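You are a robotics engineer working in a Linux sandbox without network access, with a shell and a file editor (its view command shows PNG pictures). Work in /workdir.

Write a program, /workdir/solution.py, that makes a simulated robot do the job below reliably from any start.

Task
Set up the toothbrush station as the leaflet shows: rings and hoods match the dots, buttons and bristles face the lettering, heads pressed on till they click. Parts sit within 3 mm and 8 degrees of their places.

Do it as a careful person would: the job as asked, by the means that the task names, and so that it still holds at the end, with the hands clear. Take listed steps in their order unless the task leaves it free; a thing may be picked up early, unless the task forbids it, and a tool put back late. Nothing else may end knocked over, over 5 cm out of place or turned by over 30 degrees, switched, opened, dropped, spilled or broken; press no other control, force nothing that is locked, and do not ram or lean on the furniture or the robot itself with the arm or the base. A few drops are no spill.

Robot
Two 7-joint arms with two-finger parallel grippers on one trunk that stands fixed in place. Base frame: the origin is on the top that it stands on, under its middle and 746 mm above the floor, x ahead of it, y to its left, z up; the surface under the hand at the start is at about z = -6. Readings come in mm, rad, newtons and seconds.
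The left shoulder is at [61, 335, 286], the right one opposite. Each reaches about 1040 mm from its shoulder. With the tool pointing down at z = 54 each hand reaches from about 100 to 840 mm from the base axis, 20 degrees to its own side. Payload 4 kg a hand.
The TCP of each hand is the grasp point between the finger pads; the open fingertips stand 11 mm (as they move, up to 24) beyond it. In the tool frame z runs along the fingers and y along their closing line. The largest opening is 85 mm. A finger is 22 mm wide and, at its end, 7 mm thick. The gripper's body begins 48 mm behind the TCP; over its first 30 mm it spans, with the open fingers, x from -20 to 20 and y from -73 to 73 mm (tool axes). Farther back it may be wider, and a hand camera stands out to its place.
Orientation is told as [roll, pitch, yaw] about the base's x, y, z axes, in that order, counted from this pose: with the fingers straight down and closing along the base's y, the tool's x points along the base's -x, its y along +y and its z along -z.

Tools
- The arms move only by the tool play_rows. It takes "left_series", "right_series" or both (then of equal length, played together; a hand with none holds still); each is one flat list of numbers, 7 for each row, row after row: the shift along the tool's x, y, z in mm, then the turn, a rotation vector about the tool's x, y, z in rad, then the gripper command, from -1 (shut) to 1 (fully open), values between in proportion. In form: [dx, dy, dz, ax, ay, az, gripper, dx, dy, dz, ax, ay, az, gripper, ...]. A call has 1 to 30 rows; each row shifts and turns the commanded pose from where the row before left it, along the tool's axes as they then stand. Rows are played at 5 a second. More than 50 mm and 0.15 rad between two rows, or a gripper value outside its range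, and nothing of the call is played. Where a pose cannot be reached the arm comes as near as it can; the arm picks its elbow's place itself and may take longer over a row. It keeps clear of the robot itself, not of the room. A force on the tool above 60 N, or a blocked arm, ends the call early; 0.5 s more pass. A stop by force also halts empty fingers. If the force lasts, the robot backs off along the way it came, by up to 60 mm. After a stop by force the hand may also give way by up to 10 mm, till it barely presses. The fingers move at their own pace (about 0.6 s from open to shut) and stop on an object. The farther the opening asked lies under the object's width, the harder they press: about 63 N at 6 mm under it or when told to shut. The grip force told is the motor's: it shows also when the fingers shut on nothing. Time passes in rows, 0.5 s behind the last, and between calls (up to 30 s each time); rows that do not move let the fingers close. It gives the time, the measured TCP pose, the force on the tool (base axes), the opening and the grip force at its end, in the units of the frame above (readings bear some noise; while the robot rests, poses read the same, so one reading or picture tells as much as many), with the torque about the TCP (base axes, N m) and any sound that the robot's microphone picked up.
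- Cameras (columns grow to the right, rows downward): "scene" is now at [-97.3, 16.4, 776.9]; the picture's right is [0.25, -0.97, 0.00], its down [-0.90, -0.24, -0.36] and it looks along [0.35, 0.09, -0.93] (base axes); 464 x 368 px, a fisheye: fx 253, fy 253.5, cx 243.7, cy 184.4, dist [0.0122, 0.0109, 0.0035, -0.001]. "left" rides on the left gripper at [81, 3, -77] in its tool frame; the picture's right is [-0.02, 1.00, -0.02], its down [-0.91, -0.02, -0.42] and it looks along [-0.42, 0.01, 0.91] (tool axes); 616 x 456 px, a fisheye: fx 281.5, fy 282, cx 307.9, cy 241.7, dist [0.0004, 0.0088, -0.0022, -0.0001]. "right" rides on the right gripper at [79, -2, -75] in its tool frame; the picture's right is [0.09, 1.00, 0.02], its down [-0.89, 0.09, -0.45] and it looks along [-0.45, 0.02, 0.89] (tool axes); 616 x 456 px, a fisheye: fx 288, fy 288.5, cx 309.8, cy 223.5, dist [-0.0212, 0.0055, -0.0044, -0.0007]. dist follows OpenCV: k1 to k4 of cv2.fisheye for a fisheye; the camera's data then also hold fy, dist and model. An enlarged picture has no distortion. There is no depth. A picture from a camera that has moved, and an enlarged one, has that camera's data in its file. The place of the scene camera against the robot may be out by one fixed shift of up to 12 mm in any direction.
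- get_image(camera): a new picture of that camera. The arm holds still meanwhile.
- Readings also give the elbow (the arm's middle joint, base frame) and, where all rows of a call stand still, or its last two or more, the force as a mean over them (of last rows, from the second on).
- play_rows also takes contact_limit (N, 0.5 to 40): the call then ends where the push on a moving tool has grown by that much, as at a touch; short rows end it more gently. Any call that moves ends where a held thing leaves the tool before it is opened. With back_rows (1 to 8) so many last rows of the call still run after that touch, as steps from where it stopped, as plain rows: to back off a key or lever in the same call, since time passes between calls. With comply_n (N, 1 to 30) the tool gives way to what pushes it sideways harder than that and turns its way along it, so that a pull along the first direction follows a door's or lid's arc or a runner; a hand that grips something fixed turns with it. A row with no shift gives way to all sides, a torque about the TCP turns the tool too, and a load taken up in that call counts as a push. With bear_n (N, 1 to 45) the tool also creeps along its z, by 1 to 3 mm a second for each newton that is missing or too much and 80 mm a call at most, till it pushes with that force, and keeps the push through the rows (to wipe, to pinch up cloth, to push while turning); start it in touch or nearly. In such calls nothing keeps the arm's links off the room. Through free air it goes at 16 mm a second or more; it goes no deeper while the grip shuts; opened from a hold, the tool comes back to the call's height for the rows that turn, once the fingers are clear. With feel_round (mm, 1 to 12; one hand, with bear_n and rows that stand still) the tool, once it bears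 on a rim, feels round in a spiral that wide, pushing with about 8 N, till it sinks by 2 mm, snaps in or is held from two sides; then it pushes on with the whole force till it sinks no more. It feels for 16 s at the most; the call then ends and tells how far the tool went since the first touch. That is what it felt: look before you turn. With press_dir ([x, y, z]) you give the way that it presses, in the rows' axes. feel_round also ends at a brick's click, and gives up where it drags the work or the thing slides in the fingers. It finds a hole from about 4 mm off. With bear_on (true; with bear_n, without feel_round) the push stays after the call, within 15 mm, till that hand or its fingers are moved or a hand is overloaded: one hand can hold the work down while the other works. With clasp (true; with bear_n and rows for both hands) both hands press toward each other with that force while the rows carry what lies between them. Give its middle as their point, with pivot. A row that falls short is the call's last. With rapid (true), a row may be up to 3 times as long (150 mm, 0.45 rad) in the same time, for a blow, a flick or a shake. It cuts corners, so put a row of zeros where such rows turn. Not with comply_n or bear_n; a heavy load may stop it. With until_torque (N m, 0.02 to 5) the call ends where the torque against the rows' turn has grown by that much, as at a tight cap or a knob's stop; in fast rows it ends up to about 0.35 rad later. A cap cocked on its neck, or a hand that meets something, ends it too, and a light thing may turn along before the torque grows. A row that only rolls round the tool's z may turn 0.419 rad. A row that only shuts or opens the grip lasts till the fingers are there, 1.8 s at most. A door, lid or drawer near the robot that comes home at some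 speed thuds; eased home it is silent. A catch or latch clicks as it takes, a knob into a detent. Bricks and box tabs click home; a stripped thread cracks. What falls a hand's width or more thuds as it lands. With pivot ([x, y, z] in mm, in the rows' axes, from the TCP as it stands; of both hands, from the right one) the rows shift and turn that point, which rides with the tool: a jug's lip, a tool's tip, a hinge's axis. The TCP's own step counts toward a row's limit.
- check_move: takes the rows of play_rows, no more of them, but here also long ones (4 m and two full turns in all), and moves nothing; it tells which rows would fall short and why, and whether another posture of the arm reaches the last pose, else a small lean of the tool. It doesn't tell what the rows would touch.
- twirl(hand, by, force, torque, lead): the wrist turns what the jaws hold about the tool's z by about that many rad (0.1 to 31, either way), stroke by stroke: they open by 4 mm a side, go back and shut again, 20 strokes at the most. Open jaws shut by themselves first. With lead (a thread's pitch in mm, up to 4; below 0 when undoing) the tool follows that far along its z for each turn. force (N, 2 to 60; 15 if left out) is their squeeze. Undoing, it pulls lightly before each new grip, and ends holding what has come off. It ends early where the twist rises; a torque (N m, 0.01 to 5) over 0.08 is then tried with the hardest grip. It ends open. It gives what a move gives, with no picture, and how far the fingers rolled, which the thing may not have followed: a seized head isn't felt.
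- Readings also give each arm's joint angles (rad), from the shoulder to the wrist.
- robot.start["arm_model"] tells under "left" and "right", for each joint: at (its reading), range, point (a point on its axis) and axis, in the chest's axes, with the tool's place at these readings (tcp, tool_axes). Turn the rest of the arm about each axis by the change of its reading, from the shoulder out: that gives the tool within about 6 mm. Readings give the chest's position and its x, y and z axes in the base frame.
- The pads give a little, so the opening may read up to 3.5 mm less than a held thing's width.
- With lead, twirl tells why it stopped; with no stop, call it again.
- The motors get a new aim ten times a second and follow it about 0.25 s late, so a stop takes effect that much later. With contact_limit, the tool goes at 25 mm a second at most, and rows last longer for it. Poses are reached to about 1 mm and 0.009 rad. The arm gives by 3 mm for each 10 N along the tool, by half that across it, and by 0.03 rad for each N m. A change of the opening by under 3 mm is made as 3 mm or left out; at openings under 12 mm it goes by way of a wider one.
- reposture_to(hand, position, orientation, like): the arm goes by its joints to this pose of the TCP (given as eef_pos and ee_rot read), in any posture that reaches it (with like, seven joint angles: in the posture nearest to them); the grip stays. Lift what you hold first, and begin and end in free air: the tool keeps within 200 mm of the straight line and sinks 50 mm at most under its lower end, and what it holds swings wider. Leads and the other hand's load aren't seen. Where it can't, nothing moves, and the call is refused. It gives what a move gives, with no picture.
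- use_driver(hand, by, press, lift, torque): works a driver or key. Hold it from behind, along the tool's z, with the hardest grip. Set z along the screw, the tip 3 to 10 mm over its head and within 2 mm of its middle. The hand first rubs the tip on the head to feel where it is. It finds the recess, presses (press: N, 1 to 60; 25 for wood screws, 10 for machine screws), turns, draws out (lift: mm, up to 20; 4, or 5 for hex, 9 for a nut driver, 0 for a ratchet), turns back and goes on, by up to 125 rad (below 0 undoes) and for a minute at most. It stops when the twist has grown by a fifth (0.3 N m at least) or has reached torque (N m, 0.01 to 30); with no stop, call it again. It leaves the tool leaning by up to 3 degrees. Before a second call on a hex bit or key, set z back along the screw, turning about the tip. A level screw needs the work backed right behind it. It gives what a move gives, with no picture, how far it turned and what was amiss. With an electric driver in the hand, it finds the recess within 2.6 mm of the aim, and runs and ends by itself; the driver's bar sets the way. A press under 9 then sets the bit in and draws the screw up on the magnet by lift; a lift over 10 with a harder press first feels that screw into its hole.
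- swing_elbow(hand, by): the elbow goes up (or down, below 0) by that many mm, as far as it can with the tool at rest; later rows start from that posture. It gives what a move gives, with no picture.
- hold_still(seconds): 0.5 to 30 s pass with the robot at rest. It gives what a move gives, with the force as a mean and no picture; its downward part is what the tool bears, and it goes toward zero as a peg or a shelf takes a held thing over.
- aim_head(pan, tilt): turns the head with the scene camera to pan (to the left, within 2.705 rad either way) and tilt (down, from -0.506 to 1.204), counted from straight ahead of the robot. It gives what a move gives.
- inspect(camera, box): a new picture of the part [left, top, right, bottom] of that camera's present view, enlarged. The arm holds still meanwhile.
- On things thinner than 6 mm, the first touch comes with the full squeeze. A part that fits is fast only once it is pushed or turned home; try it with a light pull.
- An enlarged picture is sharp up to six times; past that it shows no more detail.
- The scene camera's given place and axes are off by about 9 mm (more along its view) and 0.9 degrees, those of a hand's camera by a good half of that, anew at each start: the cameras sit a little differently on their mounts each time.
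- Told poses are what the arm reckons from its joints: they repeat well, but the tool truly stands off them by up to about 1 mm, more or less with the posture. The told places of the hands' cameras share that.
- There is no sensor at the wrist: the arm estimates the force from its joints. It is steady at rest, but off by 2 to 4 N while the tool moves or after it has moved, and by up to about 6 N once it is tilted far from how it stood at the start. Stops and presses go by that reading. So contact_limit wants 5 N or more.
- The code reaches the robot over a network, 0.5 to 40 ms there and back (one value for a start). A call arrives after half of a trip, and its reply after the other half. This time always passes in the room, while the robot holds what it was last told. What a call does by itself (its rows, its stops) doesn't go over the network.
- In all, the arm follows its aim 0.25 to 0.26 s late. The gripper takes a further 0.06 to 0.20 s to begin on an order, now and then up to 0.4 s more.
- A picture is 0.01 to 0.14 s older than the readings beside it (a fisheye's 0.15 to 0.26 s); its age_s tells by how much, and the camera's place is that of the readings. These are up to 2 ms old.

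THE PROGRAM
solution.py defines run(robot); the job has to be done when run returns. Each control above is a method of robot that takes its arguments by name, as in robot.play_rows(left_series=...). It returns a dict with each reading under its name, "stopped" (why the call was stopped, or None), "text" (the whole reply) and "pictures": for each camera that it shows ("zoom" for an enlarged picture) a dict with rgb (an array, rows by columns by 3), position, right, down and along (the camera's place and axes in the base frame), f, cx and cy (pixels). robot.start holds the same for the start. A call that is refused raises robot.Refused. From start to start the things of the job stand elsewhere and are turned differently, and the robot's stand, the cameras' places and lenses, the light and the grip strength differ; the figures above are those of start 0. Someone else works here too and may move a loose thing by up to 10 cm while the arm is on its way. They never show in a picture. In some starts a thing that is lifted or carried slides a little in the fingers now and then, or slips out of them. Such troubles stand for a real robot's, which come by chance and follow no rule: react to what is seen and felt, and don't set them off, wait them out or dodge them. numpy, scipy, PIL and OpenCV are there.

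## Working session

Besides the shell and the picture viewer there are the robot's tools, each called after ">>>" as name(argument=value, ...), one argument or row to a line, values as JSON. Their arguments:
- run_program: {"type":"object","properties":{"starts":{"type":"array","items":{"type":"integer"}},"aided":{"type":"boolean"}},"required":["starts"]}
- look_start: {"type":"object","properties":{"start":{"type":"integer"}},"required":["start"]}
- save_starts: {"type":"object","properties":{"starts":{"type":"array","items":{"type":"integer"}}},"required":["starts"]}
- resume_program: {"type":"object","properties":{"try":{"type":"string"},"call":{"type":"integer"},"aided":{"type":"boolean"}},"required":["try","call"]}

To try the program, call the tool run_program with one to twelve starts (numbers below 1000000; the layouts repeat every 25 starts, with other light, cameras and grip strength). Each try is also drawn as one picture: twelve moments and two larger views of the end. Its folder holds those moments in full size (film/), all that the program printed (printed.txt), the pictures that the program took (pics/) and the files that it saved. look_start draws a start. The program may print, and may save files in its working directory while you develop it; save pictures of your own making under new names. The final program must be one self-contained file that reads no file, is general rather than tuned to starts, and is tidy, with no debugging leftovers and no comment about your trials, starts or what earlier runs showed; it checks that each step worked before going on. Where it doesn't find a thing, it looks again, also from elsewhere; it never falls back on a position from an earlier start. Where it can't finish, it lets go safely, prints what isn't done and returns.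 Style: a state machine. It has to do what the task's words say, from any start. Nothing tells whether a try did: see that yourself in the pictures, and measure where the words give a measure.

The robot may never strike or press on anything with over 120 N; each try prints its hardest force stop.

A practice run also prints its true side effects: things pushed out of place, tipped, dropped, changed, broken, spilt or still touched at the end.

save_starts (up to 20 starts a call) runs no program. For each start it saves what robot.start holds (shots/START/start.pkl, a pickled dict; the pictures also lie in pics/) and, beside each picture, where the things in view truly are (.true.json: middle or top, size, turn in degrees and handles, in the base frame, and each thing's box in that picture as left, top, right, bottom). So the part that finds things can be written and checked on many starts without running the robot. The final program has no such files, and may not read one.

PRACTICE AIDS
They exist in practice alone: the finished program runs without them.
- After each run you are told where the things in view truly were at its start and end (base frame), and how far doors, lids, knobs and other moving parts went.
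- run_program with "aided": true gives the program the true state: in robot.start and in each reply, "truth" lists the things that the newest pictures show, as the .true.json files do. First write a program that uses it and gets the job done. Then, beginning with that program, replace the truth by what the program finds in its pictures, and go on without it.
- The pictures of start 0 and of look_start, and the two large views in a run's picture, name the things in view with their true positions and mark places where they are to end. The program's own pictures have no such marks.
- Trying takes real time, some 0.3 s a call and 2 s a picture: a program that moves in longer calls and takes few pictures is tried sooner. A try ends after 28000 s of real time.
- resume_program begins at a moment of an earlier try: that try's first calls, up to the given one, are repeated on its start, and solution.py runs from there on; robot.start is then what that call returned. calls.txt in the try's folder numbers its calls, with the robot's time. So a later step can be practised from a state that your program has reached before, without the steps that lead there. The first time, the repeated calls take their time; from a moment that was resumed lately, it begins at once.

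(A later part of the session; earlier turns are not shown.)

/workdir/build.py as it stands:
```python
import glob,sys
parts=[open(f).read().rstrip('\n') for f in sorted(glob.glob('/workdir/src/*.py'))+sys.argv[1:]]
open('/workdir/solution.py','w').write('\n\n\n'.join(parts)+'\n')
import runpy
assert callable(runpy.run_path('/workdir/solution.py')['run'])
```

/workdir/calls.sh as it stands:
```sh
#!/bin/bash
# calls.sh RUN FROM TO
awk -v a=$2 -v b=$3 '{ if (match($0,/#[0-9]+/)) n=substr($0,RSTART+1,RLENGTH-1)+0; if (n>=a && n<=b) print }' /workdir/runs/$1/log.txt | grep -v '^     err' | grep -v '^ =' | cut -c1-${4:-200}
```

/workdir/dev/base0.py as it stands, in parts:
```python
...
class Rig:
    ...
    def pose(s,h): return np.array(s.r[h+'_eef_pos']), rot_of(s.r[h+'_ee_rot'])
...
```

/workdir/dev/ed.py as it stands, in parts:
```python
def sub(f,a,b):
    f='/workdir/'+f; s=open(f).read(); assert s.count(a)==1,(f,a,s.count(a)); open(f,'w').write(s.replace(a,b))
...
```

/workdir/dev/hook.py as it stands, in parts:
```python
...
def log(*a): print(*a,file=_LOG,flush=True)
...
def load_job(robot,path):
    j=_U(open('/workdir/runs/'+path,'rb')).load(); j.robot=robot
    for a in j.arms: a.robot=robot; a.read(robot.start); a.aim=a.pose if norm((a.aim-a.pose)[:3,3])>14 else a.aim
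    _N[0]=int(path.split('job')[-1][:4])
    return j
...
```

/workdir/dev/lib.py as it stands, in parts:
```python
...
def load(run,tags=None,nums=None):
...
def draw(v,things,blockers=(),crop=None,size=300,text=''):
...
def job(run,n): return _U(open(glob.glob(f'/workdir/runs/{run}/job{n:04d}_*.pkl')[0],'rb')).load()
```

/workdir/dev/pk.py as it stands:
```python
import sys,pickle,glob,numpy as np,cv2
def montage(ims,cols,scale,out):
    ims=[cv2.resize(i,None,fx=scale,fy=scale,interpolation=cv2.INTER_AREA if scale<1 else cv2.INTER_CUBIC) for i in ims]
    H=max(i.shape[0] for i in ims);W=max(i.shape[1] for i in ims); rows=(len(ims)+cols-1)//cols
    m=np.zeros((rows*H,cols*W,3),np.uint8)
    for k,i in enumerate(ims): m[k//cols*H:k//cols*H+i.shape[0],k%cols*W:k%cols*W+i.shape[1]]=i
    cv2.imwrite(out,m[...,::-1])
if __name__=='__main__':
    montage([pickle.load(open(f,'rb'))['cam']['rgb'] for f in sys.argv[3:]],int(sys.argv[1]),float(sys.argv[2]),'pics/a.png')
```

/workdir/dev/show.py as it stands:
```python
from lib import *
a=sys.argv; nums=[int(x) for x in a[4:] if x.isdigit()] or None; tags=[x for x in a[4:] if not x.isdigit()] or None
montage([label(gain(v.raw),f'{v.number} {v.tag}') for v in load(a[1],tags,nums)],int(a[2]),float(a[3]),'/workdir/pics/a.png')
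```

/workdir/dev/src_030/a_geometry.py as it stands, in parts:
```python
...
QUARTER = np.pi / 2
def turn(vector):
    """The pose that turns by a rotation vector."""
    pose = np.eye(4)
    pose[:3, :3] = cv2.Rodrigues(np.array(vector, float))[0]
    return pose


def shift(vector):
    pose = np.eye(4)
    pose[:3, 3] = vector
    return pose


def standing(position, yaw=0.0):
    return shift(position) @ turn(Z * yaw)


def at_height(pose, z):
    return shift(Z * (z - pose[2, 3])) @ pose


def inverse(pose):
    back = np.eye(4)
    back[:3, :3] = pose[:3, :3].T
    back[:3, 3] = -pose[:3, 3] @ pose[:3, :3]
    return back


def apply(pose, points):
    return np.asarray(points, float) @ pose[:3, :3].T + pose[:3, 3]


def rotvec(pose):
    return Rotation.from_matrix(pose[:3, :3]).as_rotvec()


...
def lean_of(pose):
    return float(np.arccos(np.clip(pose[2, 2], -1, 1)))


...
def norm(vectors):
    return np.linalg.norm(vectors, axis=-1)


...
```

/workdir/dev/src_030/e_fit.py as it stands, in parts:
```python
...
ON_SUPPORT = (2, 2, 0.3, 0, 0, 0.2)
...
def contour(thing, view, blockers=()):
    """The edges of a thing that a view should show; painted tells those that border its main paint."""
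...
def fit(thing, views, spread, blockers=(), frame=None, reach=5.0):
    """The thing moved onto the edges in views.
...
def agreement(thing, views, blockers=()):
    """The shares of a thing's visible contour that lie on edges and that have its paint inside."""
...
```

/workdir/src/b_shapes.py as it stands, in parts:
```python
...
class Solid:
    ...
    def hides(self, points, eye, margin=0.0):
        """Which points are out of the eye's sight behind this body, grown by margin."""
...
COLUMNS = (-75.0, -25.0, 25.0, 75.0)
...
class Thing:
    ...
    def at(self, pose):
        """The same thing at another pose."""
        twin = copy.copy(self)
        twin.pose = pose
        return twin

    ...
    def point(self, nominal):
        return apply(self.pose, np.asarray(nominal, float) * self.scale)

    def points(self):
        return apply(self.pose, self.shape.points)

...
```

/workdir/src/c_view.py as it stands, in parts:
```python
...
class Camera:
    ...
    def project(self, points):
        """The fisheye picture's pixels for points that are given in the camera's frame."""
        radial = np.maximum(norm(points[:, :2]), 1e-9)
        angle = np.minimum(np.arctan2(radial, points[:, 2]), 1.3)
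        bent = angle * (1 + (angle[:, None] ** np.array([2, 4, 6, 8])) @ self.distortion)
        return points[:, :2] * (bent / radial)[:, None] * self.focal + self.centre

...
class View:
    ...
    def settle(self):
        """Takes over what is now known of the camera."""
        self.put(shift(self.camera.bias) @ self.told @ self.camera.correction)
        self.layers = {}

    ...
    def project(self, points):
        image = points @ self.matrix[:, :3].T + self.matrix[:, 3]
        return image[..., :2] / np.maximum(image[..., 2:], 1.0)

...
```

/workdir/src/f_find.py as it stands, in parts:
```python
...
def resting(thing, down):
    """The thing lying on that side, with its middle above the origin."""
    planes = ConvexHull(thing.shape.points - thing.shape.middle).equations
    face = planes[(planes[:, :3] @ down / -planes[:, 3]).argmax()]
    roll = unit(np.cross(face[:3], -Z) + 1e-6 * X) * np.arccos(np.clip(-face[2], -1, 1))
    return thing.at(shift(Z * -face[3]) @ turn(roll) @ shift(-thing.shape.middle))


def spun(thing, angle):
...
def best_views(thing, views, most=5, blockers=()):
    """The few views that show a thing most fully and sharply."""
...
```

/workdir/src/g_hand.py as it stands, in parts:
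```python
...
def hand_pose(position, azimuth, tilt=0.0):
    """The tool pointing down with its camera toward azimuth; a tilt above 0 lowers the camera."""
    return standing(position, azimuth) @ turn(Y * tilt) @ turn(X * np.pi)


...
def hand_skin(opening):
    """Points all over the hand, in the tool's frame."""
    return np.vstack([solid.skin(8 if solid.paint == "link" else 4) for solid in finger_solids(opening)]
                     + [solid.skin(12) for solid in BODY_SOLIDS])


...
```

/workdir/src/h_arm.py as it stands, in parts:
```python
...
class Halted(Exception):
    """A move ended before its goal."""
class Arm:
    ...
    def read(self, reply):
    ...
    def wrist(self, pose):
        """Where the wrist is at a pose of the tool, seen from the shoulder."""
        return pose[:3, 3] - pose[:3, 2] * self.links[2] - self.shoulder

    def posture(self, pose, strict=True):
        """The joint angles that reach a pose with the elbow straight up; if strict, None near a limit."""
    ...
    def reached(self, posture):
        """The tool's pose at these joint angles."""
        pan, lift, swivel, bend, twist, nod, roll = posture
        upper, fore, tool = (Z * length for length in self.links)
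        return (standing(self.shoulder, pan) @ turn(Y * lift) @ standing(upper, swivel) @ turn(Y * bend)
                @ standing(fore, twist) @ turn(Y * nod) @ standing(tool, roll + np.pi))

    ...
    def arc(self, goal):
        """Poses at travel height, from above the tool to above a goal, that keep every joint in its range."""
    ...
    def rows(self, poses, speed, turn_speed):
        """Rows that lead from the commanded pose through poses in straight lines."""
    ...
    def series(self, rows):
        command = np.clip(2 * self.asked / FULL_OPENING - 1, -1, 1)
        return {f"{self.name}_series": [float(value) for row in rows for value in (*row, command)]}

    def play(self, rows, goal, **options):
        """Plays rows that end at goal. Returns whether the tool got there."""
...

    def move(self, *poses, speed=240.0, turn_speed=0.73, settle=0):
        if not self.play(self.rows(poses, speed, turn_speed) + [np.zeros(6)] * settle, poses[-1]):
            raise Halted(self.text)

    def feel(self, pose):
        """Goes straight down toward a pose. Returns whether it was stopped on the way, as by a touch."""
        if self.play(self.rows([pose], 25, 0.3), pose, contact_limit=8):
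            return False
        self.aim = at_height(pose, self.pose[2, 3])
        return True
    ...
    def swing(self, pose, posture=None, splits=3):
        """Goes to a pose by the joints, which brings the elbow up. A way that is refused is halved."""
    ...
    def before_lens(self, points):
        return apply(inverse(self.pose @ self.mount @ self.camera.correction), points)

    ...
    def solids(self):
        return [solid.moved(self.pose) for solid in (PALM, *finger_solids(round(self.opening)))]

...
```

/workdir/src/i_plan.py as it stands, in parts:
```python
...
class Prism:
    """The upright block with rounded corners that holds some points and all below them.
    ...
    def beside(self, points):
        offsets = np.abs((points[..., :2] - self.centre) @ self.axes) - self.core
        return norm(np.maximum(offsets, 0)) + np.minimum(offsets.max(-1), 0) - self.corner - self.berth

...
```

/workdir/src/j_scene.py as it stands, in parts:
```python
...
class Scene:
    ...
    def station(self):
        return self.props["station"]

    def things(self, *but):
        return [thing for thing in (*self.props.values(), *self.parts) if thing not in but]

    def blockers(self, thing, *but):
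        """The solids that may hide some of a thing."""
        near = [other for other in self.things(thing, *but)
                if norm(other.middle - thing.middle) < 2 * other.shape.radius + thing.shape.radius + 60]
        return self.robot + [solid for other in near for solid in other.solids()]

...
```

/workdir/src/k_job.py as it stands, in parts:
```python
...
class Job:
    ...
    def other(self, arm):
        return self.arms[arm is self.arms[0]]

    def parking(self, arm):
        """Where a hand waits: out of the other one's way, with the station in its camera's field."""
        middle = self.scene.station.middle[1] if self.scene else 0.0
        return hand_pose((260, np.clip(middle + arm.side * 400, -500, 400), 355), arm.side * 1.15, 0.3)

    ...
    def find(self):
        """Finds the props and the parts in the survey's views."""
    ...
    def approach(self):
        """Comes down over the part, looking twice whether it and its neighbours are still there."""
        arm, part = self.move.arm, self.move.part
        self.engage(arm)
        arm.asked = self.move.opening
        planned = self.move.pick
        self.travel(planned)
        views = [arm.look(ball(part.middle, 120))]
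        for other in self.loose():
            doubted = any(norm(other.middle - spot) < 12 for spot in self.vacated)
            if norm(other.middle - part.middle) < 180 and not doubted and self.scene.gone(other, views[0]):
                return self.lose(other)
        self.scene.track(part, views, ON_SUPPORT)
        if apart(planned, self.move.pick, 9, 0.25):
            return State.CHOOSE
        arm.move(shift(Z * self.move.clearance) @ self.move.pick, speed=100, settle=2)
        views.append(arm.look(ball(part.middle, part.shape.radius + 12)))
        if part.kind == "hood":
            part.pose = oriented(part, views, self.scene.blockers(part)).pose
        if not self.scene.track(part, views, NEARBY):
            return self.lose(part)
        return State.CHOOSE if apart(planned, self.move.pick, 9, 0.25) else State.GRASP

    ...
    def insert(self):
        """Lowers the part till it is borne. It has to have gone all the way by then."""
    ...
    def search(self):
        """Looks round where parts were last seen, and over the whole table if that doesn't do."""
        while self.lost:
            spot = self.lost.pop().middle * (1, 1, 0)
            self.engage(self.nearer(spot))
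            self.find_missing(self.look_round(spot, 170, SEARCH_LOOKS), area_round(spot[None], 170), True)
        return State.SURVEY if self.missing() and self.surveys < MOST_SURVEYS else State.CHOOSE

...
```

```bash
cd /workdir && ./calls.sh 031_start27 654 701 190 | grep -v '^>>' | sed 's/ q \[[^]]*\]//' | cut -c1-150 | sed -n 1,52p; cd dev; python show.py 031_start27 3 0.42 667 668 669 695 698 701 775
```

```text
   #654 1025.8 play 16  r [224.3, -485.0, 125.8] [0.0, -0.253, -3.051] F [1.3, -1.4, 0.2] Tz -0.04 o 25.6 0.0  
   look #655 APPROACH head
 * track head True [ 0.48  0.01 -0.01] 9.4° [0.66 0.6 ] 
   #656 1027.3 play 4  r [224.7, -484.1, 108.8] [0.0, -0.253, -2.888] F [-0.1, -0.3, 1.6] Tz 0.09 o 25.6 0.1  
   look #657 APPROACH head
 * track head True [-0.12  0.29  0.  ] -6.9° [0.61 0.67] 
   #658 1028.1 play 1  r [225.1, -484.4, 108.9] [0.002, -0.251, -3.005] F [-0.5, -0.7, 1.5] Tz 0.01 o 25.6 0.1  
   #659 1030.1 play 7 {'contact_limit': 8} r [224.7, -484.7, 74.8] [0.0, -0.253, -3.005] F [0.2, -1.3, 2.1] Tz -0.06 o 25.6 0.0  
   #660 1031.2 play 1  r [224.7, -484.7, 74.8] [0.0, -0.253, -3.005] F [0.1, -1.3, 2.2] Tz -0.06 o 11.6 35.2  
   #661 1032.5 play 4  r [224.6, -484.4, 105.2] [0.0, -0.253, -3.005] F [-0.6, -0.9, -1.7] Tz -0.09 o 11.6 34.7  
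   #662 1034.1 play 5  r [224.5, -484.6, 331.5] [0.0, -0.251, -3.005] F [0.8, -0.9, 0.6] Tz 0.0 o 11.6 35.0  
   #663 1038.2 repo 0  r [306.1, -18.2, 330.1] [0.004, -0.25, -0.206] F [-0.2, -1.4, 1.4] Tz -0.03 o 11.6 34.5  
   #664 1039.3 play 3  r [306.3, -18.9, 306.8] [0.004, -0.251, -0.206] F [0.6, -0.8, 1.8] Tz 0.0 o 11.6 34.6  
   #665 1040.8 play 5  r [305.6, -18.9, 252.6] [0.004, -0.251, -0.206] F [-0.7, -0.8, 1.9] Tz 0.25 o 11.6 34.9  
   look #666 AIM head
   look #667 AIM head
 * aim head foot [ 9.27 -0.61 -1.99] rot [ 0.21  6.87 -0.35] [0.77 0.86]  goal [-0.67 -0.27 -0.01]
   #668 1043.0 play 4  r [306.2, -18.1, 253.0] [0.009, -0.368, -0.211] F [-0.5, -1.4, 1.5] Tz 0.1 o 11.6 35.2  
   #669 1045.0 play 11 {'contact_limit': 8} r [306.9, -18.6, 226.6] [0.007, -0.362, -0.211] F [-0.8, -1.4, 0.4] Tz 0.01 o 11.6 34.4 stopped in row 8 (
 * insert head [ 0.89  0.23 16.39] PRESS clicks 0
   #670 1045.8 play 1  r [306.7, -18.5, 226.4] [0.009, -0.364, -0.211] F [-0.5, -2.0, 2.1] Tz 0.02 o 11.6 34.8  
   #671 1046.5 play 1  r [306.5, -18.2, 226.3] [0.009, -0.366, -0.211] F [-0.4, -2.6, 7.2] Tz 0.01 o 11.6 35.2  
   #672 1047.2 play 1  r [306.7, -18.2, 226.3] [0.012, -0.368, -0.213] F [-0.6, -2.9, 11.0] Tz 0.03 o 11.6 35.0  
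   #673 1047.9 play 1  r [307.0, -17.4, 226.2] [0.012, -0.37, -0.213] F [-1.1, -3.1, 15.1] Tz 0.02 o 11.6 34.8  
   #674 1048.7 play 1  r [307.3, -16.9, 226.2] [0.014, -0.368, -0.213] F [-2.0, -3.7, 18.9] Tz 0.02 o 11.6 34.2  
   #675 1049.4 play 1  r [307.3, -16.6, 226.0] [0.014, -0.372, -0.213] F [-2.3, -4.2, 22.0] Tz 0.07 o 11.6 35.1  
   #676 1050.1 play 1  r [306.9, -16.2, 225.9] [0.014, -0.374, -0.213] F [-1.8, -4.7, 24.8] Tz 0.08 o 11.6 35.4  
   #677 1050.8 play 1  r [307.2, -17.1, 219.4] [0.009, -0.37, -0.211] F [-1.9, -3.3, 19.8] Tz 0.1 o 11.6 34.9  
   #678 1051.6 play 1  r [307.8, -17.3, 217.8] [0.01, -0.37, -0.211] F [-1.3, -2.5, 20.1] Tz 0.1 o 11.6 34.3  
   #679 1052.3 play 1  r [307.6, -16.8, 217.1] [0.012, -0.373, -0.213] F [-0.6, -2.3, 21.0] Tz 0.04 o 11.6 34.8  
   #680 1053.0 play 1  r [307.1, -16.9, 213.2] [0.012, -0.373, -0.213] F [-1.0, -2.8, 16.7] Tz 0.14 o 11.6 34.6  
   #681 1053.8 play 1  r [307.8, -16.9, 211.5] [0.012, -0.372, -0.213] F [-1.2, -2.9, 17.5] Tz 0.13 o 11.6 35.2  
   #682 1054.5 play 1  r [307.4, -16.7, 210.8] [0.012, -0.373, -0.213] F [-0.8, -3.3, 20.3] Tz 0.13 o 11.6 34.9  
   #683 1055.2 play 1  r [307.4, -16.7, 210.7] [0.012, -0.373, -0.213] F [-0.7, -3.5, 23.0] Tz 0.13 o 11.6 34.8  
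   #684 1055.9 play 1  r [308.2, -16.4, 210.5] [0.012, -0.377, -0.215] F [-1.1, -3.9, 26.9] Tz 0.1 o 11.6 34.8  
   #685 1056.7 play 1  r [308.7, -15.9, 210.2] [0.012, -0.379, -0.215] F [-1.0, -4.1, 30.5] Tz 0.09 o 11.6 35.2  
   #686 1057.4 play 1  r [308.7, -16.1, 209.9] [0.014, -0.382, -0.213] F [-1.2, -4.3, 34.1] Tz 0.13 o 11.6 34.6  
   #687 1058.1 play 1  r [309.2, -16.4, 207.7] [0.014, -0.386, -0.215] F [0.7, -3.2, 34.8] Tz 0.1 o 11.6 34.7  
   #688 1058.8 play 1  r [309.6, -16.4, 205.5] [0.011, -0.382, -0.211] F [-0.7, -4.0, 34.8] Tz 0.17 o 11.6 34.6  
   #689 1059.6 play 1  r [308.2, -16.2, 202.0] [0.009, -0.381, -0.211] F [0.3, -5.0, 31.7] Tz 0.12 o 11.6 34.3  
   #690 1060.3 play 1  r [309.0, -15.9, 201.9] [0.009, -0.382, -0.213] F [-0.1, -5.1, 36.5] Tz 0.04 o 11.6 34.7  
   #691 1061.0 play 1  r [309.5, -15.8, 200.1] [0.011, -0.384, -0.215] F [-0.2, -6.0, 35.8] Tz 0.03 o 11.6 34.3  
   #692 1062.1 play 3  r [307.1, -18.7, 200.4] [0.006, -0.379, -0.211] F [-0.1, -1.2, 1.7] Tz 0.03 o 11.6 34.9  
 * press head [ 1.09  0.13 -9.81] RELEASE clicks 0
   #693 1063.6 play 1  r [307.5, -18.8, 200.3] [0.003, -0.367, -0.209] F [-1.4, -1.4, 1.5] Tz 0.02 o 19.2 0.0  
   #694 1065.1 play 5  r [307.3, -18.3, 246.9] [0.004, -0.368, -0.21] F [-0.5, -1.4, 0.6] Tz -0.05 o 18.8 0.1  
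   look #695 VERIFY head
 * track head True [ 1.77 -0.82  0.09] 2.8° [0.78 0.96] 
   #696 1066.1 play 2  r [307.3, -18.6, 330.7] [0.007, -0.367, -0.209] F [-1.0, -0.8, -0.3] Tz 0.08 o 18.8 0.1  
   #697 1067.9 play 6  r [224.5, -33.1, 310.9] [-0.002, -0.201, -0.541] F [-0.4, -2.0, 2.1] Tz 0.14 o 85.2 0.1  
   look #698 INSPECT head
   #699 1068.7 play 1  r [224.5, -33.2, 330.7] [0.0, -0.201, -0.541] F [-0.3, -1.1, -0.1] Tz -0.01 o 85.2 0.1  
```

View /workdir/pics/a.png

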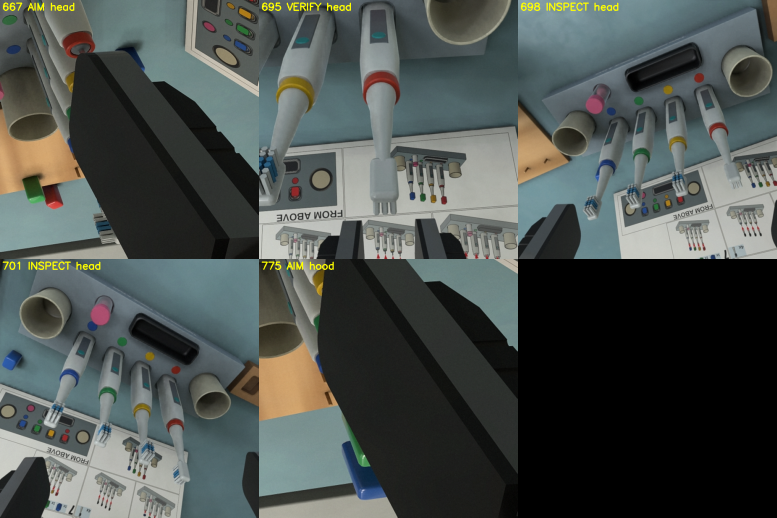

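```bash
cd /workdir/dev && cat > t20.py <<'E'
from lib import *
j=job('031_start27',560)
for sy in (-155,-70,20):
  for sx in (245,310):
    st=j.scene.station.at(standing((sx,sy,-8),-QUARTER))
    T=np.vstack([st.point([(x,28,z) for x in COLUMNS for z in (40,100,150,220,280)]),st.point([(135,0,60),(-135,0,60),(72,-37,80),(-30,-37,80)])])
    out=[]
    for arm in j.arms:
      for (x,d,z,az,tl) in ((280,400,355,1.57,0.3),(280,380,355,1.57,0.3),(280,380,370,1.57,0.35),(300,400,355,1.45,0.3)):
        P=hand_pose((x,np.clip(sy+arm.side*d,-500,400),z),arm.side*az,tl); arm.pose=P; arm.opening=85
        eye=(P@arm.mount)[:3,3]; u=arm.camera.project(arm.before_lens(T))
        ok=(u[:,1]<445)
        for s in arm.solids(): ok&=~s.hides(T,eye,4)
        q=arm.posture(P)
        out.append('%d%s w%.0f'%(ok.sum(),'' if q is not None else '!',(arm.wrist(P)+arm.shoulder)[1]))
    print(sx,sy,out,q)
E
python t20.py
```

```text
245 -155 ['23 w336', '23 w316', '24 w331', '23 w336', '24 w-591', '24 w-591', '24 w-606', '24 w-591'] [-0.8   0.12  0.    1.62  0.18  1.64  0.64]
310 -155 ['23 w336', '23 w316', '24 w331', '23 w336', '24 w-591', '24 w-591', '24 w-606', '24 w-591'] [-0.8   0.12  0.    1.62  0.18  1.64  0.64]
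245 -70 ['23 w421', '23 w401', '24 w416', '23 w421', '23 w-561', '24 w-541', '24 w-556', '23 w-561'] [-0.74  0.07  0.    1.67  0.19  1.63  0.7 ]
310 -70 ['23 w421', '23 w401', '24 w416', '23 w421', '23 w-561', '24 w-541', '24 w-556', '24 w-561'] [-0.74  0.07  0.    1.67  0.19  1.63  0.7 ]
245 20 ['23 w491', '23 w491', '24 w506', '23 w491', '23 w-471', '24 w-451', '24 w-466', '23 w-471'] [-0.51 -0.05  0.    1.8   0.24  1.57  0.92]
310 20 ['23 w491', '23 w491', '24 w506', '23 w491', '23 w-471', '24 w-451', '24 w-466', '24 w-471'] [-0.51 -0.05  0.    1.8   0.24  1.57  0.92]
```

```bash
cd /workdir/dev && cat > t21.py <<'E'
from lib import *
import re
for run in sys.argv[1:]:
  L=open(f'/workdir/runs/{run}/log.txt').read()
  for n in re.findall(r'== #(\d+) head ',L):
    n=int(n); j=job(run,n); p=j.move.part
    if lean_of(p.pose)>0.3: continue
    V=load(run,['APPROACH'],range(n,n+9))[:2]; B=j.scene.blockers(p)
    s=''
    for views in (V[:1],V):
        O=[fit(p.at(p.pose@turn(Z*a)),views,ON_SUPPORT,B) for a in np.arange(8)*np.pi/4]
        s+=' | '+' '.join('%2.0f'%(100*agreement(o,views,B)[0]) for o in O)
    print(run,n,s)
E
python t21.py 031_start27 031_start30 030_start25 030_start33
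```

```text
031_start27 560  |  0  0  0  0  0  0  0  0 |  0  0  0  0  0  0  0  0
031_start27 593  | 81 58 43 52 63 49 44 55 | 85 68 45 57 64 56 51 62
031_start27 623  | 78 53 42 47 58 48 43 53 | 86 60 49 51 60 57 52 62
031_start27 653  | 66 59 43 40 39 30 37 51 | 62 46 44 41 65 44 31 38
031_start27 1125  | 85 85 59 65 82 80 73 68 | 84 86 71 87 89 88 77 80
031_start27 1152  | 62 60 53 59 79 82 68 60 | 66 60 57 56 82 89 63 54
031_start30 570  | 80 61 40 45 57 46 53 57 | 85 64 46 56 67 47 56 62
031_start30 603  | 86 58 38 54 68 51 48 62 | 88 61 40 59 72 58 54 63
031_start30 636  | 90 67 49 59 76 61 46 67 | 94 68 58 67 80 66 63 70
031_start30 668  | 89 59 46 58 77 57 49 66 | 90 61 53 65 74 61 56 65
030_start25 536  |  0  0  0  0  0  0  0  0 |  0  0  0  0  0  0  0  0
030_start25 563  | 73 47 39 40 54 37 36 48 | 81 55 45 52 63 49 41 56
030_start25 590  | 82 70 61 48 60 60 57 55 | 89 63 55 56 70 58 54 60
030_start25 606  | 83 54 40 50 66 53 43 60 | 89 57 44 59 72 60 49 62
030_start25 630  | 72 51 41 48 63 46 44 50 | 78 54 46 51 65 48 39 57
030_start33 477  |  0  0  0  0  0  0  0  0 |  0  0  0  0  0  0  0  0
030_start33 520  | 89 64 39 53 68 54 46 67 | 90 62 43 62 72 59 52 64
030_start33 551  | 76 54 40 43 57 45 38 50 | 85 60 45 51 69 52 45 62
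030_start33 583  | 80 58 43 49 65 50 43 54 | 85 67 45 63 71 57 49 61
```

```bash
cd /workdir/dev && cat > t22.py <<'E'
from lib import *
run='031_start27'; n=653
j=job(run,n); p=j.move.part
V=load(run,['APPROACH'],range(n,n+9))[:2]; B=j.scene.blockers(p)
S=load(run,['SURVEY','CALIB'],range(0,120))
for v in S:
    a=[a for a in j.arms if a.name==v.camera.name][0]; v.camera=a.camera; v.settle()
S=best_views(p,S,5,j.scene.robot)
c=shift((0,-4.6,0)); q=p.at(p.pose@c@turn(Z*np.pi)@inverse(c))
ims=[]
for t in (p,q):
    t=fit(t,V,ON_SUPPORT,B); print(agreement(t,V,B),agreement(fit(t,S,ON_SUPPORT,B),S,B))
    ims+=[draw(v,[t],B,p.points(),200,str(v.number)) for v in V+S[:4]]
montage(ims,len(ims)//2,1,'/workdir/pics/a.png')
E
python t22.py
```

```text
(np.float64(0.6173961315438714), np.float32(0.65885466)) (np.float64(0.5511339022283078), np.float32(0.50374854))
(np.float64(0.8026731879239603), np.float32(0.62417847)) (np.float64(0.7739743788409881), np.float32(0.5003666))
```

View /workdir/pics/a.png

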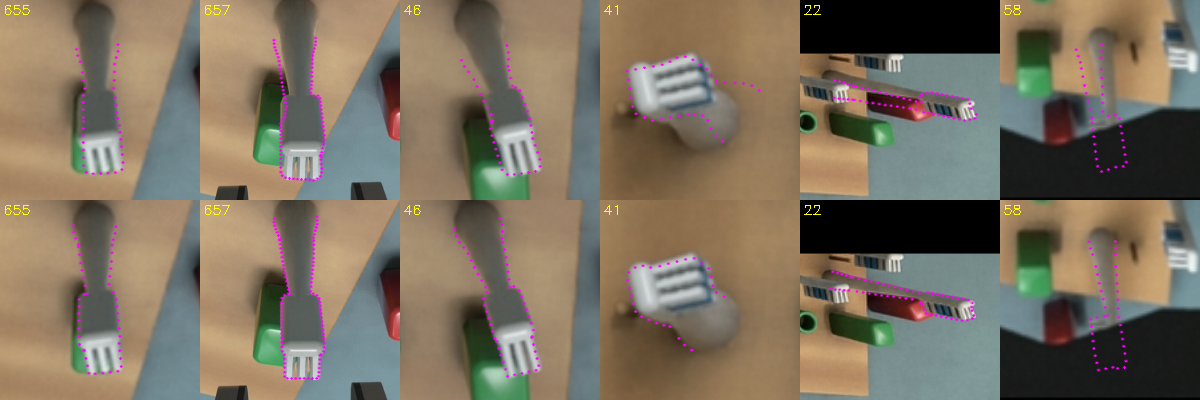

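```bash
cd /workdir/dev && cat >> t22.py <<'E'
e=contour(q,V[0])
for t in j.scene.things(p):
    h=sum(s.hides(e.points,V[0].eye,0.6).sum() for s in t.solids())
    if h: print(t,t.middle,h)
print(len(e.points),[int(s.hides(e.points,V[0].eye,0.6).sum()) for s in j.scene.robot], e.points[:,2].min())
E
python t22.py; grep '^ =' ../runs/031_start27/log.txt | head -24 | cut -c1-110 | grep -E 'head|board'
```

```text
(np.float64(0.6173961315438714), np.float32(0.65885466)) (np.float64(0.5511339022283078), np.float32(0.50374854))
(np.float64(0.8026731879239603), np.float32(0.62417847)) (np.float64(0.7739743788409881), np.float32(0.5003666))
board [ 207.8  -406.07   -4.85] 9
55 [0, 0, 0, 0, 0] 0.14671085808776319
 = board (207.8 -406.1 -9.8 | 83.0° lean 0.0°) [1.   1.03 1.  ] 
 = head (277.4 -333.4 0.2 | -123.3° lean 0.0°) 0.97 
 = head (249.2 -387.8 0.2 | -86.7° lean 0.0°) 0.97 
 = head (270.9 -434.0 0.2 | -96.1° lean 0.0°) 0.97 
 = head (221.4 -485.6 0.1 | 95.3° lean 0.0°) 0.97 
```

```bash
cd /workdir && python - <<'E'
import sys; sys.path.insert(0,'dev')
from ed import *
sub('src/k_job.py','hand_pose((260, np.clip(middle + arm.side * 400, -500, 400), 355), arm.side * 1.15, 0.3)','hand_pose((280, np.clip(middle + arm.side * 380, -500, 400), 365), arm.side * QUARTER, 0.33)')
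sub('src/j_scene.py','''        near = [other for other in self.things(thing, *but)
                if norm(other.middle - thing.middle) < 2 * other.shape.radius + thing.shape.radius + 60]''','''        near = [other for other in self.things(thing, *but) if other.top > thing.bottom + 1
                and norm(other.middle - thing.middle) < 2 * other.shape.radius + thing.shape.radius + 60]''')
sub('src/f_find.py','''    else:
        return thing
    middle = shift(thing.shape.middle)''','''    elif thing.kind == "head" and lean_of(thing.pose) < 0.3:
        twists = [standing(Y * y, angle) @ shift(Y * -y) for y in (-2.6, 2) for angle in np.arange(6) * np.pi / 3]
    else:
        return thing
    middle = shift(thing.shape.middle)''')
sub('src/k_job.py','''        if part.kind == "hood":
            part.pose = oriented''','''        if part.kind != "handle":
            part.pose = oriented''')
sub('src/h_arm.py','''    def move(self, *poses, speed=240.0, turn_speed=0.73, settle=0):
        if not self.play(self.rows(poses, speed, turn_speed) + [np.zeros(6)] * settle, poses[-1]):
            raise Halted(self.text)
''','''    def move(self, *poses, speed=240.0, turn_speed=0.73, settle=0):
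        if not self.play(self.rows(poses, speed, turn_speed) + [np.zeros(6)] * settle, poses[-1]):
            raise Halted(self.text)

    def straighten(self):
        """Brings the elbow up again, out of the trunk's way."""
        self.read(self.robot.swing_elbow(hand=self.name, by=200))
        self.aim = self.pose
''')
E
cat > /tmp/x.py <<'E'
def run(robot):
    j=load_job(robot,'031_start30/job0828_CHOOSE.pkl'); arm=j.arms[1]; arm.tag='x'
    arm.straighten(); print(arm.text[-700:]); print(arm.joints)
    arm.move(arm.arc(arm.aim)[0]); print(arm.joints)
E
ls runs/031_start30/job082*; python build.py /tmp/x.py dev/hook.py; rm -f log.txt
```

```text
runs/031_start30/job0828_CHOOSE.pkl
runs/031_start30/job0828_SURVEY.pkl
runs/031_start30/job0829_CHOOSE.pkl
runs/031_start30/job0829_SURVEY.pkl
```

>>> resume_program(
  try="031_start30",
  call=828,
  aided=true,
)

```text
start 30: the program ran to its end; ended at 1287 s after 2 calls; force stops 0; side effects: the hand isn't clear of tb hood1; picture: runs/032_start30/film.png
truly, at the start (base frame, mm): toothbrush handle middle [261.0, 445.0, 76.0], turned 113.0 degrees; red ring middle [430.0, -172.0, -1.0], turned 175.0 degrees; red hood middle [301.0, -441.0, 18.0], turned -30.0 degrees; toothbrush handle middle [268.0, 393.0, 76.0], turned 128.0 degrees; yellow ring middle [303.0, -228.0, 8.0], turned -179.0 degrees; yellow hood middle [212.0, -359.0, 8.0], turned -1.0 degrees; toothbrush handle middle [275.0, 340.0, 76.0], turned 82.0 degrees; green ring middle [191.0, -268.0, -1.0], turned -49.0 degrees; green hood middle [205.0, -457.0, 8.0], turned 105.0 degrees; toothbrush handle middle [282.0, 288.0, 76.0], turned -170.0 degrees; blue ring middle [377.0, -227.0, 8.0], turned -78.0 degrees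; blue hood middle [223.0, -244.0, 4.0], turned 153.0 degrees; rinsing beaker middle [433.0, 489.0, 31.0], turned 42.0 degrees; rinsing beaker middle [338.0, 422.0, 31.0], turned -20.0 degrees; floss tray middle [505.0, -220.0, 11.0], turned -101.0 degrees; sand timer middle [179.0, -16.0, 29.0], turned 127.0 degrees
truly, at the end (base frame, mm): toothbrush handle middle [313.0, -2.0, 82.0], turned -87.0 degrees; red ring middle [307.0, 93.0, 131.0], turned -151.0 degrees; red hood middle [303.0, 92.0, 198.0], turned 94.0 degrees; toothbrush handle middle [311.0, 45.0, 82.0], turned -86.0 degrees; yellow ring middle [310.0, 45.0, 131.0], turned -115.0 degrees; yellow hood middle [126.0, -376.0, 4.0], turned -6.0 degrees; toothbrush handle middle [307.0, 92.0, 82.0], turned -85.0 degrees; green ring middle [313.0, -2.0, 131.0], turned 178.0 degrees; green hood middle [308.0, -2.0, 198.0], turned -87.0 degrees; toothbrush handle middle [316.0, -48.0, 82.0], turned -85.0 degrees; blue ring middle [315.0, -48.0, 131.0], turned -149.0 degrees; blue hood middle [311.0, -47.0, 198.0], turned -87.0 degrees; rinsing beaker middle [278.0, 148.0, 43.0], turned -29.0 degrees; rinsing beaker middle [294.0, -107.0, 43.0], turned -91.0 degrees; floss tray middle [250.0, 48.0, 22.0], turned -87.0 degrees; sand timer middle [255.0, -50.0, 40.0], turned 100.0 degrees
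rce: [-0.1, -0.4, -0.6]
left_ft_torque: [0.0, -0.13, -0.12]
left_opening: 85.2
left_gripper_force: 0.1
left_joint angles: [-0.49, -0.066, 0.08, 1.813, -0.157, 1.646, -0.569]
left_elbow: [32.9, 322.0, 706.0]
right_eef_pos: [128.7, -382.2, 57.2]
right_ee_rot: [-0.351, -0.531, 3.039]
right_ft_force: [-0.8, 1.3, -0.1]
right_ft_torque: [0.16, -0.1, -0.1]
right_opening: 40.8
right_gripper_force: 0.0
right_joint angles: [-0.22, 0.735, 0.681, 2.468, -0.478, 0.789, 1.169]
right_elbow: [336.9, -399.2, 595.0]
right hand out of reach, approached as far as the arm can: row 1
chest position: [-0.1, -0.0, 285.7]
chest axes: [[1.0, 0.0, 0.0], [0.0, 1.0, 0.0], [0.0, 0.0, 1.0]]
head pan, tilt: [-0.002, 1.051]
[-0.22  0.73  0.68  2.47  0.48  0.79 -1.17]
d as far as the arm can: row 1 (row 1: the arm would meet the robot's body; short by 44.0 mm and 0.0 rad)
right joints allow a turn about the tool's z of: [0.698, 0.0]
chest position: [-0.1, -0.0, 285.7]
chest axes: [[1.0, 0.0, 0.0], [0.0, 1.0, 0.0], [0.0, 0.0, 1.0]]
head pan, tilt: [-0.002, 1.051]
```

```bash
cd /workdir && cat > /tmp/x.py <<'E'
import re
def chk(arm,poses):
    rows=[];last=arm.aim
    for P in poses:
        D=inverse(last)@P; rows.append([*D[:3,3],*rotvec(D)]); last=P
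    return arm.robot._r.check_move(**arm.series(rows))['text']
def run(robot):
    j=load_job(robot,'031_start30/job0828_CHOOSE.pkl'); arm=j.arms[1]; arm.tag='x'
    arm.straighten()
    for d in ((0,0,10),(0,0,30),(0,0,100),(20,0,0),(20,-20,20),(0,-20,0),(0,20,0),(-10,0,0)):
        log(d,chk(arm,[shift(d)@arm.aim])[:330])
    arm.move(shift((60,-30,30))@arm.aim); arm.move(shift((20,0,150))@arm.aim); arm.swing(hand_pose((260,-400,250),0))
    for ang in (-0.6,0.6):
      u=np.array([np.cos(ang),np.sin(ang),0])
      for az,tl in ((0,0.25),(0,0.5),(0,0.8),(np.pi,-0.5),(1.2,0.5)):
        for z in (20,60,120,200,300):
            c=arm.shoulder*(1,1,0)+Z*z
            A=hand_pose(c+u*220,ang+az,tl); mid=at_height(arm.reached((arm.posture(A,False)+arm.posture(arm.aim,False))/2),250)
            ds=np.arange(160,45,-5)
            t=chk(arm,[mid,A]+[hand_pose(c+u*d,ang+az,tl) for d in ds])
            m=re.search(r'row (\d+)[^:]*: ([^;)]*)',t[t.find('('):])
            k=int(m[1])-3 if m else -1; P=hand_pose(c+u*ds[k],ang+az,tl); q=arm.posture(P,False)
            log('P',ang,az,tl,z,ds[k] if m else None,m and m[2][:40],'gap %.0f bend %.2f'%(Prism(j.scene.robot[-1].points).beside(apply(P,hand_skin(41))[apply(P,hand_skin(41))[:,2]<341]).min(),q[3]))
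E
python build.py /tmp/x.py dev/hook.py; rm -f log.txt
```

```text
(no output)
```

>>> resume_program(
  try="031_start30",
  call=828,
)

```text
start 30: the program ran to its end; ended at 1294 s after 62 calls; force stops 0; side effects: none; picture: runs/033_start30/film.png
truly, at the start (base frame, mm): toothbrush handle middle [261.0, 445.0, 76.0], turned 113.0 degrees; red ring middle [430.0, -172.0, -1.0], turned 175.0 degrees; red hood middle [301.0, -441.0, 18.0], turned -30.0 degrees; toothbrush handle middle [268.0, 393.0, 76.0], turned 128.0 degrees; yellow ring middle [303.0, -228.0, 8.0], turned -179.0 degrees; yellow hood middle [212.0, -359.0, 8.0], turned -1.0 degrees; toothbrush handle middle [275.0, 340.0, 76.0], turned 82.0 degrees; green ring middle [191.0, -268.0, -1.0], turned -49.0 degrees; green hood middle [205.0, -457.0, 8.0], turned 105.0 degrees; toothbrush handle middle [282.0, 288.0, 76.0], turned -170.0 degrees; blue ring middle [377.0, -227.0, 8.0], turned -78.0 degrees; blue hood middle [223.0, -244.0, 4.0], turned 153.0 degrees; rinsing beaker middle [433.0, 489.0, 31.0], turned 42.0 degrees; rinsing beaker middle [338.0, 422.0, 31.0], turned -20.0 degrees; floss tray middle [505.0, -220.0, 11.0], turned -101.0 degrees; sand timer middle [179.0, -16.0, 29.0], turned 127.0 degrees
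truly, at the end (base frame, mm): toothbrush handle middle [313.0, -2.0, 82.0], turned -87.0 degrees; red ring middle [307.0, 93.0, 131.0], turned -151.0 degrees; red hood middle [303.0, 92.0, 198.0], turned 94.0 degrees; toothbrush handle middle [311.0, 45.0, 82.0], turned -86.0 degrees; yellow ring middle [310.0, 45.0, 131.0], turned -115.0 degrees; yellow hood middle [126.0, -376.0, 4.0], turned -6.0 degrees; toothbrush handle middle [307.0, 92.0, 82.0], turned -85.0 degrees; green ring middle [313.0, -2.0, 131.0], turned 178.0 degrees; green hood middle [308.0, -2.0, 198.0], turned -87.0 degrees; toothbrush handle middle [316.0, -48.0, 82.0], turned -85.0 degrees; blue ring middle [315.0, -48.0, 131.0], turned -149.0 degrees; blue hood middle [311.0, -47.0, 198.0], turned -87.0 degrees; rinsing beaker middle [278.0, 148.0, 43.0], turned -29.0 degrees; rinsing beaker middle [294.0, -107.0, 43.0], turned -91.0 degrees; floss tray middle [250.0, 48.0, 22.0], turned -87.0 degrees; sand timer middle [255.0, -50.0, 40.0], turned 100.0 degrees
```

```bash
cd /workdir && grep -v 'err' runs/033_start30/log.txt | cut -c1-300 | head -70
```

```text
   #829 1286.1 swin 0 {'by': 200} r [128.7, -382.2, 57.2] [-0.351, -0.531, 3.039] F [-0.8, 1.3, -0.1] Tz -0.1 o 40.8 0.0 q [-0.2, 0.7, 0.7, 2.5, -0.5, 0.8, 1.2]  ['right hand out of reach, approached as far as the arm can: row 1']
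(0, 0, 10) right hand would fall short: row 1 (row 1: the arm would meet the robot's body; short by 10.0 mm and 0.0 rad; another posture of the arm reaches the last pose)
(0, 0, 30) right hand would fall short: row 1 (row 1: the arm would meet the robot's body; short by 29.0 mm and 0.0 rad; another posture of the arm reaches the last pose)
(0, 0, 100) every row is in reach
(20, 0, 0) every row is in reach
(20, -20, 20) every row is in reach
(0, -20, 0) every row is in reach
(0, 20, 0) right hand would fall short: row 1 (row 1: the arm would meet the robot's body; short by 20.0 mm and 0.0 rad; no clear posture reaches the last pose from here; it does with the tool turned by [0.209, -0.367, -0.297] rad about the base axes)
(-10, 0, 0) right hand would fall short: row 1 (row 1: the arm would meet the robot's body; short by 10.0 mm and 0.0 rad; no clear posture reaches the last pose from here; it does with the tool turned by [0.209, -0.367, -0.297] rad about the base axes)
   #830 1287.3 play 2  r [188.6, -412.0, 87.7] [-0.351, -0.532, 3.039] F [-2.0, -1.0, -1.3] Tz -0.27 o 40.8 0.0 q [-0.1, 0.7, 0.7, 2.2, -0.4, 1.1, 1.0]  
   #831 1288.7 play 4  r [209.0, -411.5, 237.5] [-0.349, -0.527, 3.037] F [0.1, -1.1, -1.8] Tz -0.16 o 40.8 0.1 q [0.1, 0.3, 0.9, 2.0, -0.2, 1.5, 0.7]  
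   #832 1291.5 repo 0  r [260.6, -400.4, 250.5] [0.002, -0.004, -3.14] F [0.8, -2.0, -1.5] Tz -0.12 o 40.8 0.1 q [-0.3, -0.2, 0.0, 2.2, 0.0, 1.1, 0.3]  
P -0.6 0 0.25 20 150 joint 4 at its end (1 is at the shoulder gap 60 bend 2.58
P -0.6 0 0.25 60 145 joint 4 at its end (1 is at the shoulder gap 55 bend 2.56
P -0.6 0 0.25 120 115 joint 4 at its end (1 is at the shoulder gap 25 bend 2.56
P -0.6 0 0.25 200 75 the arm would meet the robot's body gap -15 bend 2.47
P -0.6 0 0.25 300 65 the arm would meet the robot's body gap -1 bend 2.21
P -0.6 0 0.5 20 80 joint 4 at its end (1 is at the shoulder gap 10 bend 2.58
P -0.6 0 0.5 60 75 joint 4 at its end (1 is at the shoulder gap 5 bend 2.58
P -0.6 0 0.5 120 70 the arm would meet the robot's body gap 0 bend 2.53
P -0.6 0 0.5 200 70 the arm would meet the robot's body gap 0 bend 2.39
P -0.6 0 0.5 300 70 the arm would meet the robot's body gap 0 bend 2.16
P -0.6 0 0.8 20 55 the arm would meet the robot's body gap -15 bend 2.41
P -0.6 0 0.8 60 75 the arm would meet the robot's body gap 3 bend 2.36
P -0.6 0 0.8 120 75 the arm would meet the robot's body gap 3 bend 2.35
P -0.6 0 0.8 200 75 the arm would meet the robot's body gap 3 bend 2.27
P -0.6 0 0.8 300 70 the arm would meet the robot's body gap -2 bend 2.12
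P -0.6 3.141592653589793 -0.5 20 90 joint 4 at its end (1 is at the shoulder gap -14 bend 2.55
P -0.6 3.141592653589793 -0.5 60 90 joint 4 at its end (1 is at the shoulder gap -14 bend 2.53
P -0.6 3.141592653589793 -0.5 120 80 the arm would meet the robot's body gap -24 bend 2.50
P -0.6 3.141592653589793 -0.5 200 95 the arm would meet the robot's body gap -9 bend 2.33
P -0.6 3.141592653589793 -0.5 300 80 the arm would meet the robot's body gap 10 bend 2.14
P -0.6 1.2 0.5 20 135 joint 4 at its end (1 is at the shoulder gap 30 bend 2.56
P -0.6 1.2 0.5 60 130 joint 4 at its end (1 is at the shoulder gap 26 bend 2.56
P -0.6 1.2 0.5 120 100 the arm would meet the robot's body gap -4 bend 2.57
P -0.6 1.2 0.5 200 90 the arm would meet the robot's body gap -13 bend 2.44
P -0.6 1.2 0.5 300 90 the arm would meet the robot's body gap -13 bend 2.19
P 0.6 0 0.25 20 155 joint 4 at its end (1 is at the shoulder gap 65 bend 2.56
P 0.6 0 0.25 60 145 joint 4 at its end (1 is at the shoulder gap 55 bend 2.56
P 0.6 0 0.25 120 115 joint 4 at its end (1 is at the shoulder gap 25 bend 2.56
P 0.6 0 0.25 200 80 the arm would meet the robot's body gap -10 bend 2.46
P 0.6 0 0.25 300 70 the arm would meet the robot's body gap 4 bend 2.20
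P 0.6 0 0.5 20 85 joint 4 at its end (1 is at the shoulder gap 15 bend 2.56
P 0.6 0 0.5 60 80 joint 4 at its end (1 is at the shoulder gap 10 bend 2.56
P 0.6 0 0.5 120 70 the arm would meet the robot's body gap 0 bend 2.53
P 0.6 0 0.5 200 70 the arm would meet the robot's body gap 0 bend 2.39
P 0.6 0 0.5 300 75 the arm would meet the robot's body gap 5 bend 2.15
P 0.6 0 0.8 20 50 the arm would meet the robot's body gap -19 bend 2.42
P 0.6 0 0.8 60 75 the arm would meet the robot's body gap 3 bend 2.36
P 0.6 0 0.8 120 75 the arm would meet the robot's body gap 3 bend 2.35
P 0.6 0 0.8 200 75 the arm would meet the robot's body gap 3 bend 2.27
P 0.6 0 0.8 300 80 the arm would meet the robot's body gap 7 bend 2.09
P 0.6 3.141592653589793 -0.5 20 90 joint 4, 7 at its end (1 is at the shoul gap -14 bend 2.55
P 0.6 3.141592653589793 -0.5 60 85 joint 4 at its end (1 is at the shoulder gap -19 bend 2.55
P 0.6 3.141592653589793 -0.5 120 80 the arm would meet the robot's body gap -24 bend 2.50
P 0.6 3.141592653589793 -0.5 200 95 the arm would meet the robot's body gap -9 bend 2.33
P 0.6 3.141592653589793 -0.5 300 95 the arm would meet the robot's body gap 24 bend 2.11
P 0.6 1.2 0.5 20 135 joint 4 at its end (1 is at the shoulder gap 30 bend 2.56
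P 0.6 1.2 0.5 60 130 joint 4 at its end (1 is at the shoulder gap 26 bend 2.56
P 0.6 1.2 0.5 120 95 joint 4 at its end (1 is at the shoulder gap -8 bend 2.58
P 0.6 1.2 0.5 200 95 the arm would meet the robot's body gap -8 bend 2.43
P 0.6 1.2 0.5 300 90 the arm would meet the robot's body gap -13 bend 2.19
wall 19.505308151245117 cpu 0.699744227
```

```bash
cd /workdir && grep -H -E '^   #.*left the tool' runs/0{2,3}*/log.txt | sed -E 's/runs.//; s/.log.txt://; s/F \[.*o ([0-9.]+) [0-9.]+ q \[[^]]*\]/o \1/; s/\(.* hand\): the held thing left the tool//; s/\[.(heard|stopped).*//' | cut -c1-150 | awk '!s[$2$3]++'
```

```text
025_start29   #393 644.2 play 6  r [441.0, -200.0, 122.9] [-0.002, -0.003, -3.14] o 0.0 stopped in row 4 ; the commanded pose is now the measured one'
025_start29   #618 961.1 play 5  r [341.6, -50.4, 255.2] [-0.005, 0.011, 0.186] o 0.0 stopped in row 4 ; the commanded pose is now the measured one']
030_start25   #730 1192.1 play 26  r [410.4, -104.6, 209.0] [0.0, -0.239, 2.792] o 16.1 stopped in row 19 ; the commanded pose is now the measured one
030_start28   #356 618.7 play 4  l [269.2, 348.0, 165.5] [0.002, -0.002, 2.939] o 16.0 stopped in row 4 ; the commanded pose is now the measured one']
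030_start30   #609 967.0 play 29  r [381.9, -181.3, 159.0] [0.002, -0.225, -2.325] o 17.2 stopped in row 21 ; the commanded pose is now the measured o
030_start30   #658 1048.8 play 23  r [378.5, -355.8, 129.3] [0.003, 0.002, 3.136] o 17.5 stopped in row 7 ; the commanded pose is now the measured one
030_start30   #759 1209.5 play 11 {'contact_limit': 8} r [421.8, -142.8, 48.4] [-0.002, 0.845, -1.044] o 17.2 stopped in row 6 ; the commanded pose is
030_start32   #594 966.9 repo 0  r [381.9, -291.9, 330.8] [0.002, 0.007, -2.993] o 0.0 stopped ; the commanded pose is now the measured one']
030_start34   #108 171.2 play 8  r [260.2, -60.8, 179.1] [-0.004, 0.002, -1.716] o 19.2 stopped in row 6 ; the commanded pose is now the measured one'
030_start34   #407 655.5 repo 0  l [360.0, 242.3, 334.3] [0.0, -0.23, -2.979] o 15.9 stopped ; the commanded pose is now the measured one']
031_start27   #804 1212.0 repo 0  r [446.2, -389.0, 327.0] [-0.002, -0.251, 0.89] o 14.8 stopped ; the commanded pose is now the measured one']
031_start30   #738 1138.8 play 22  r [286.6, -317.1, 126.9] [-0.005, -0.485, -2.806] o 17.2 stopped in row 6 ; the commanded pose is now the measured 
```

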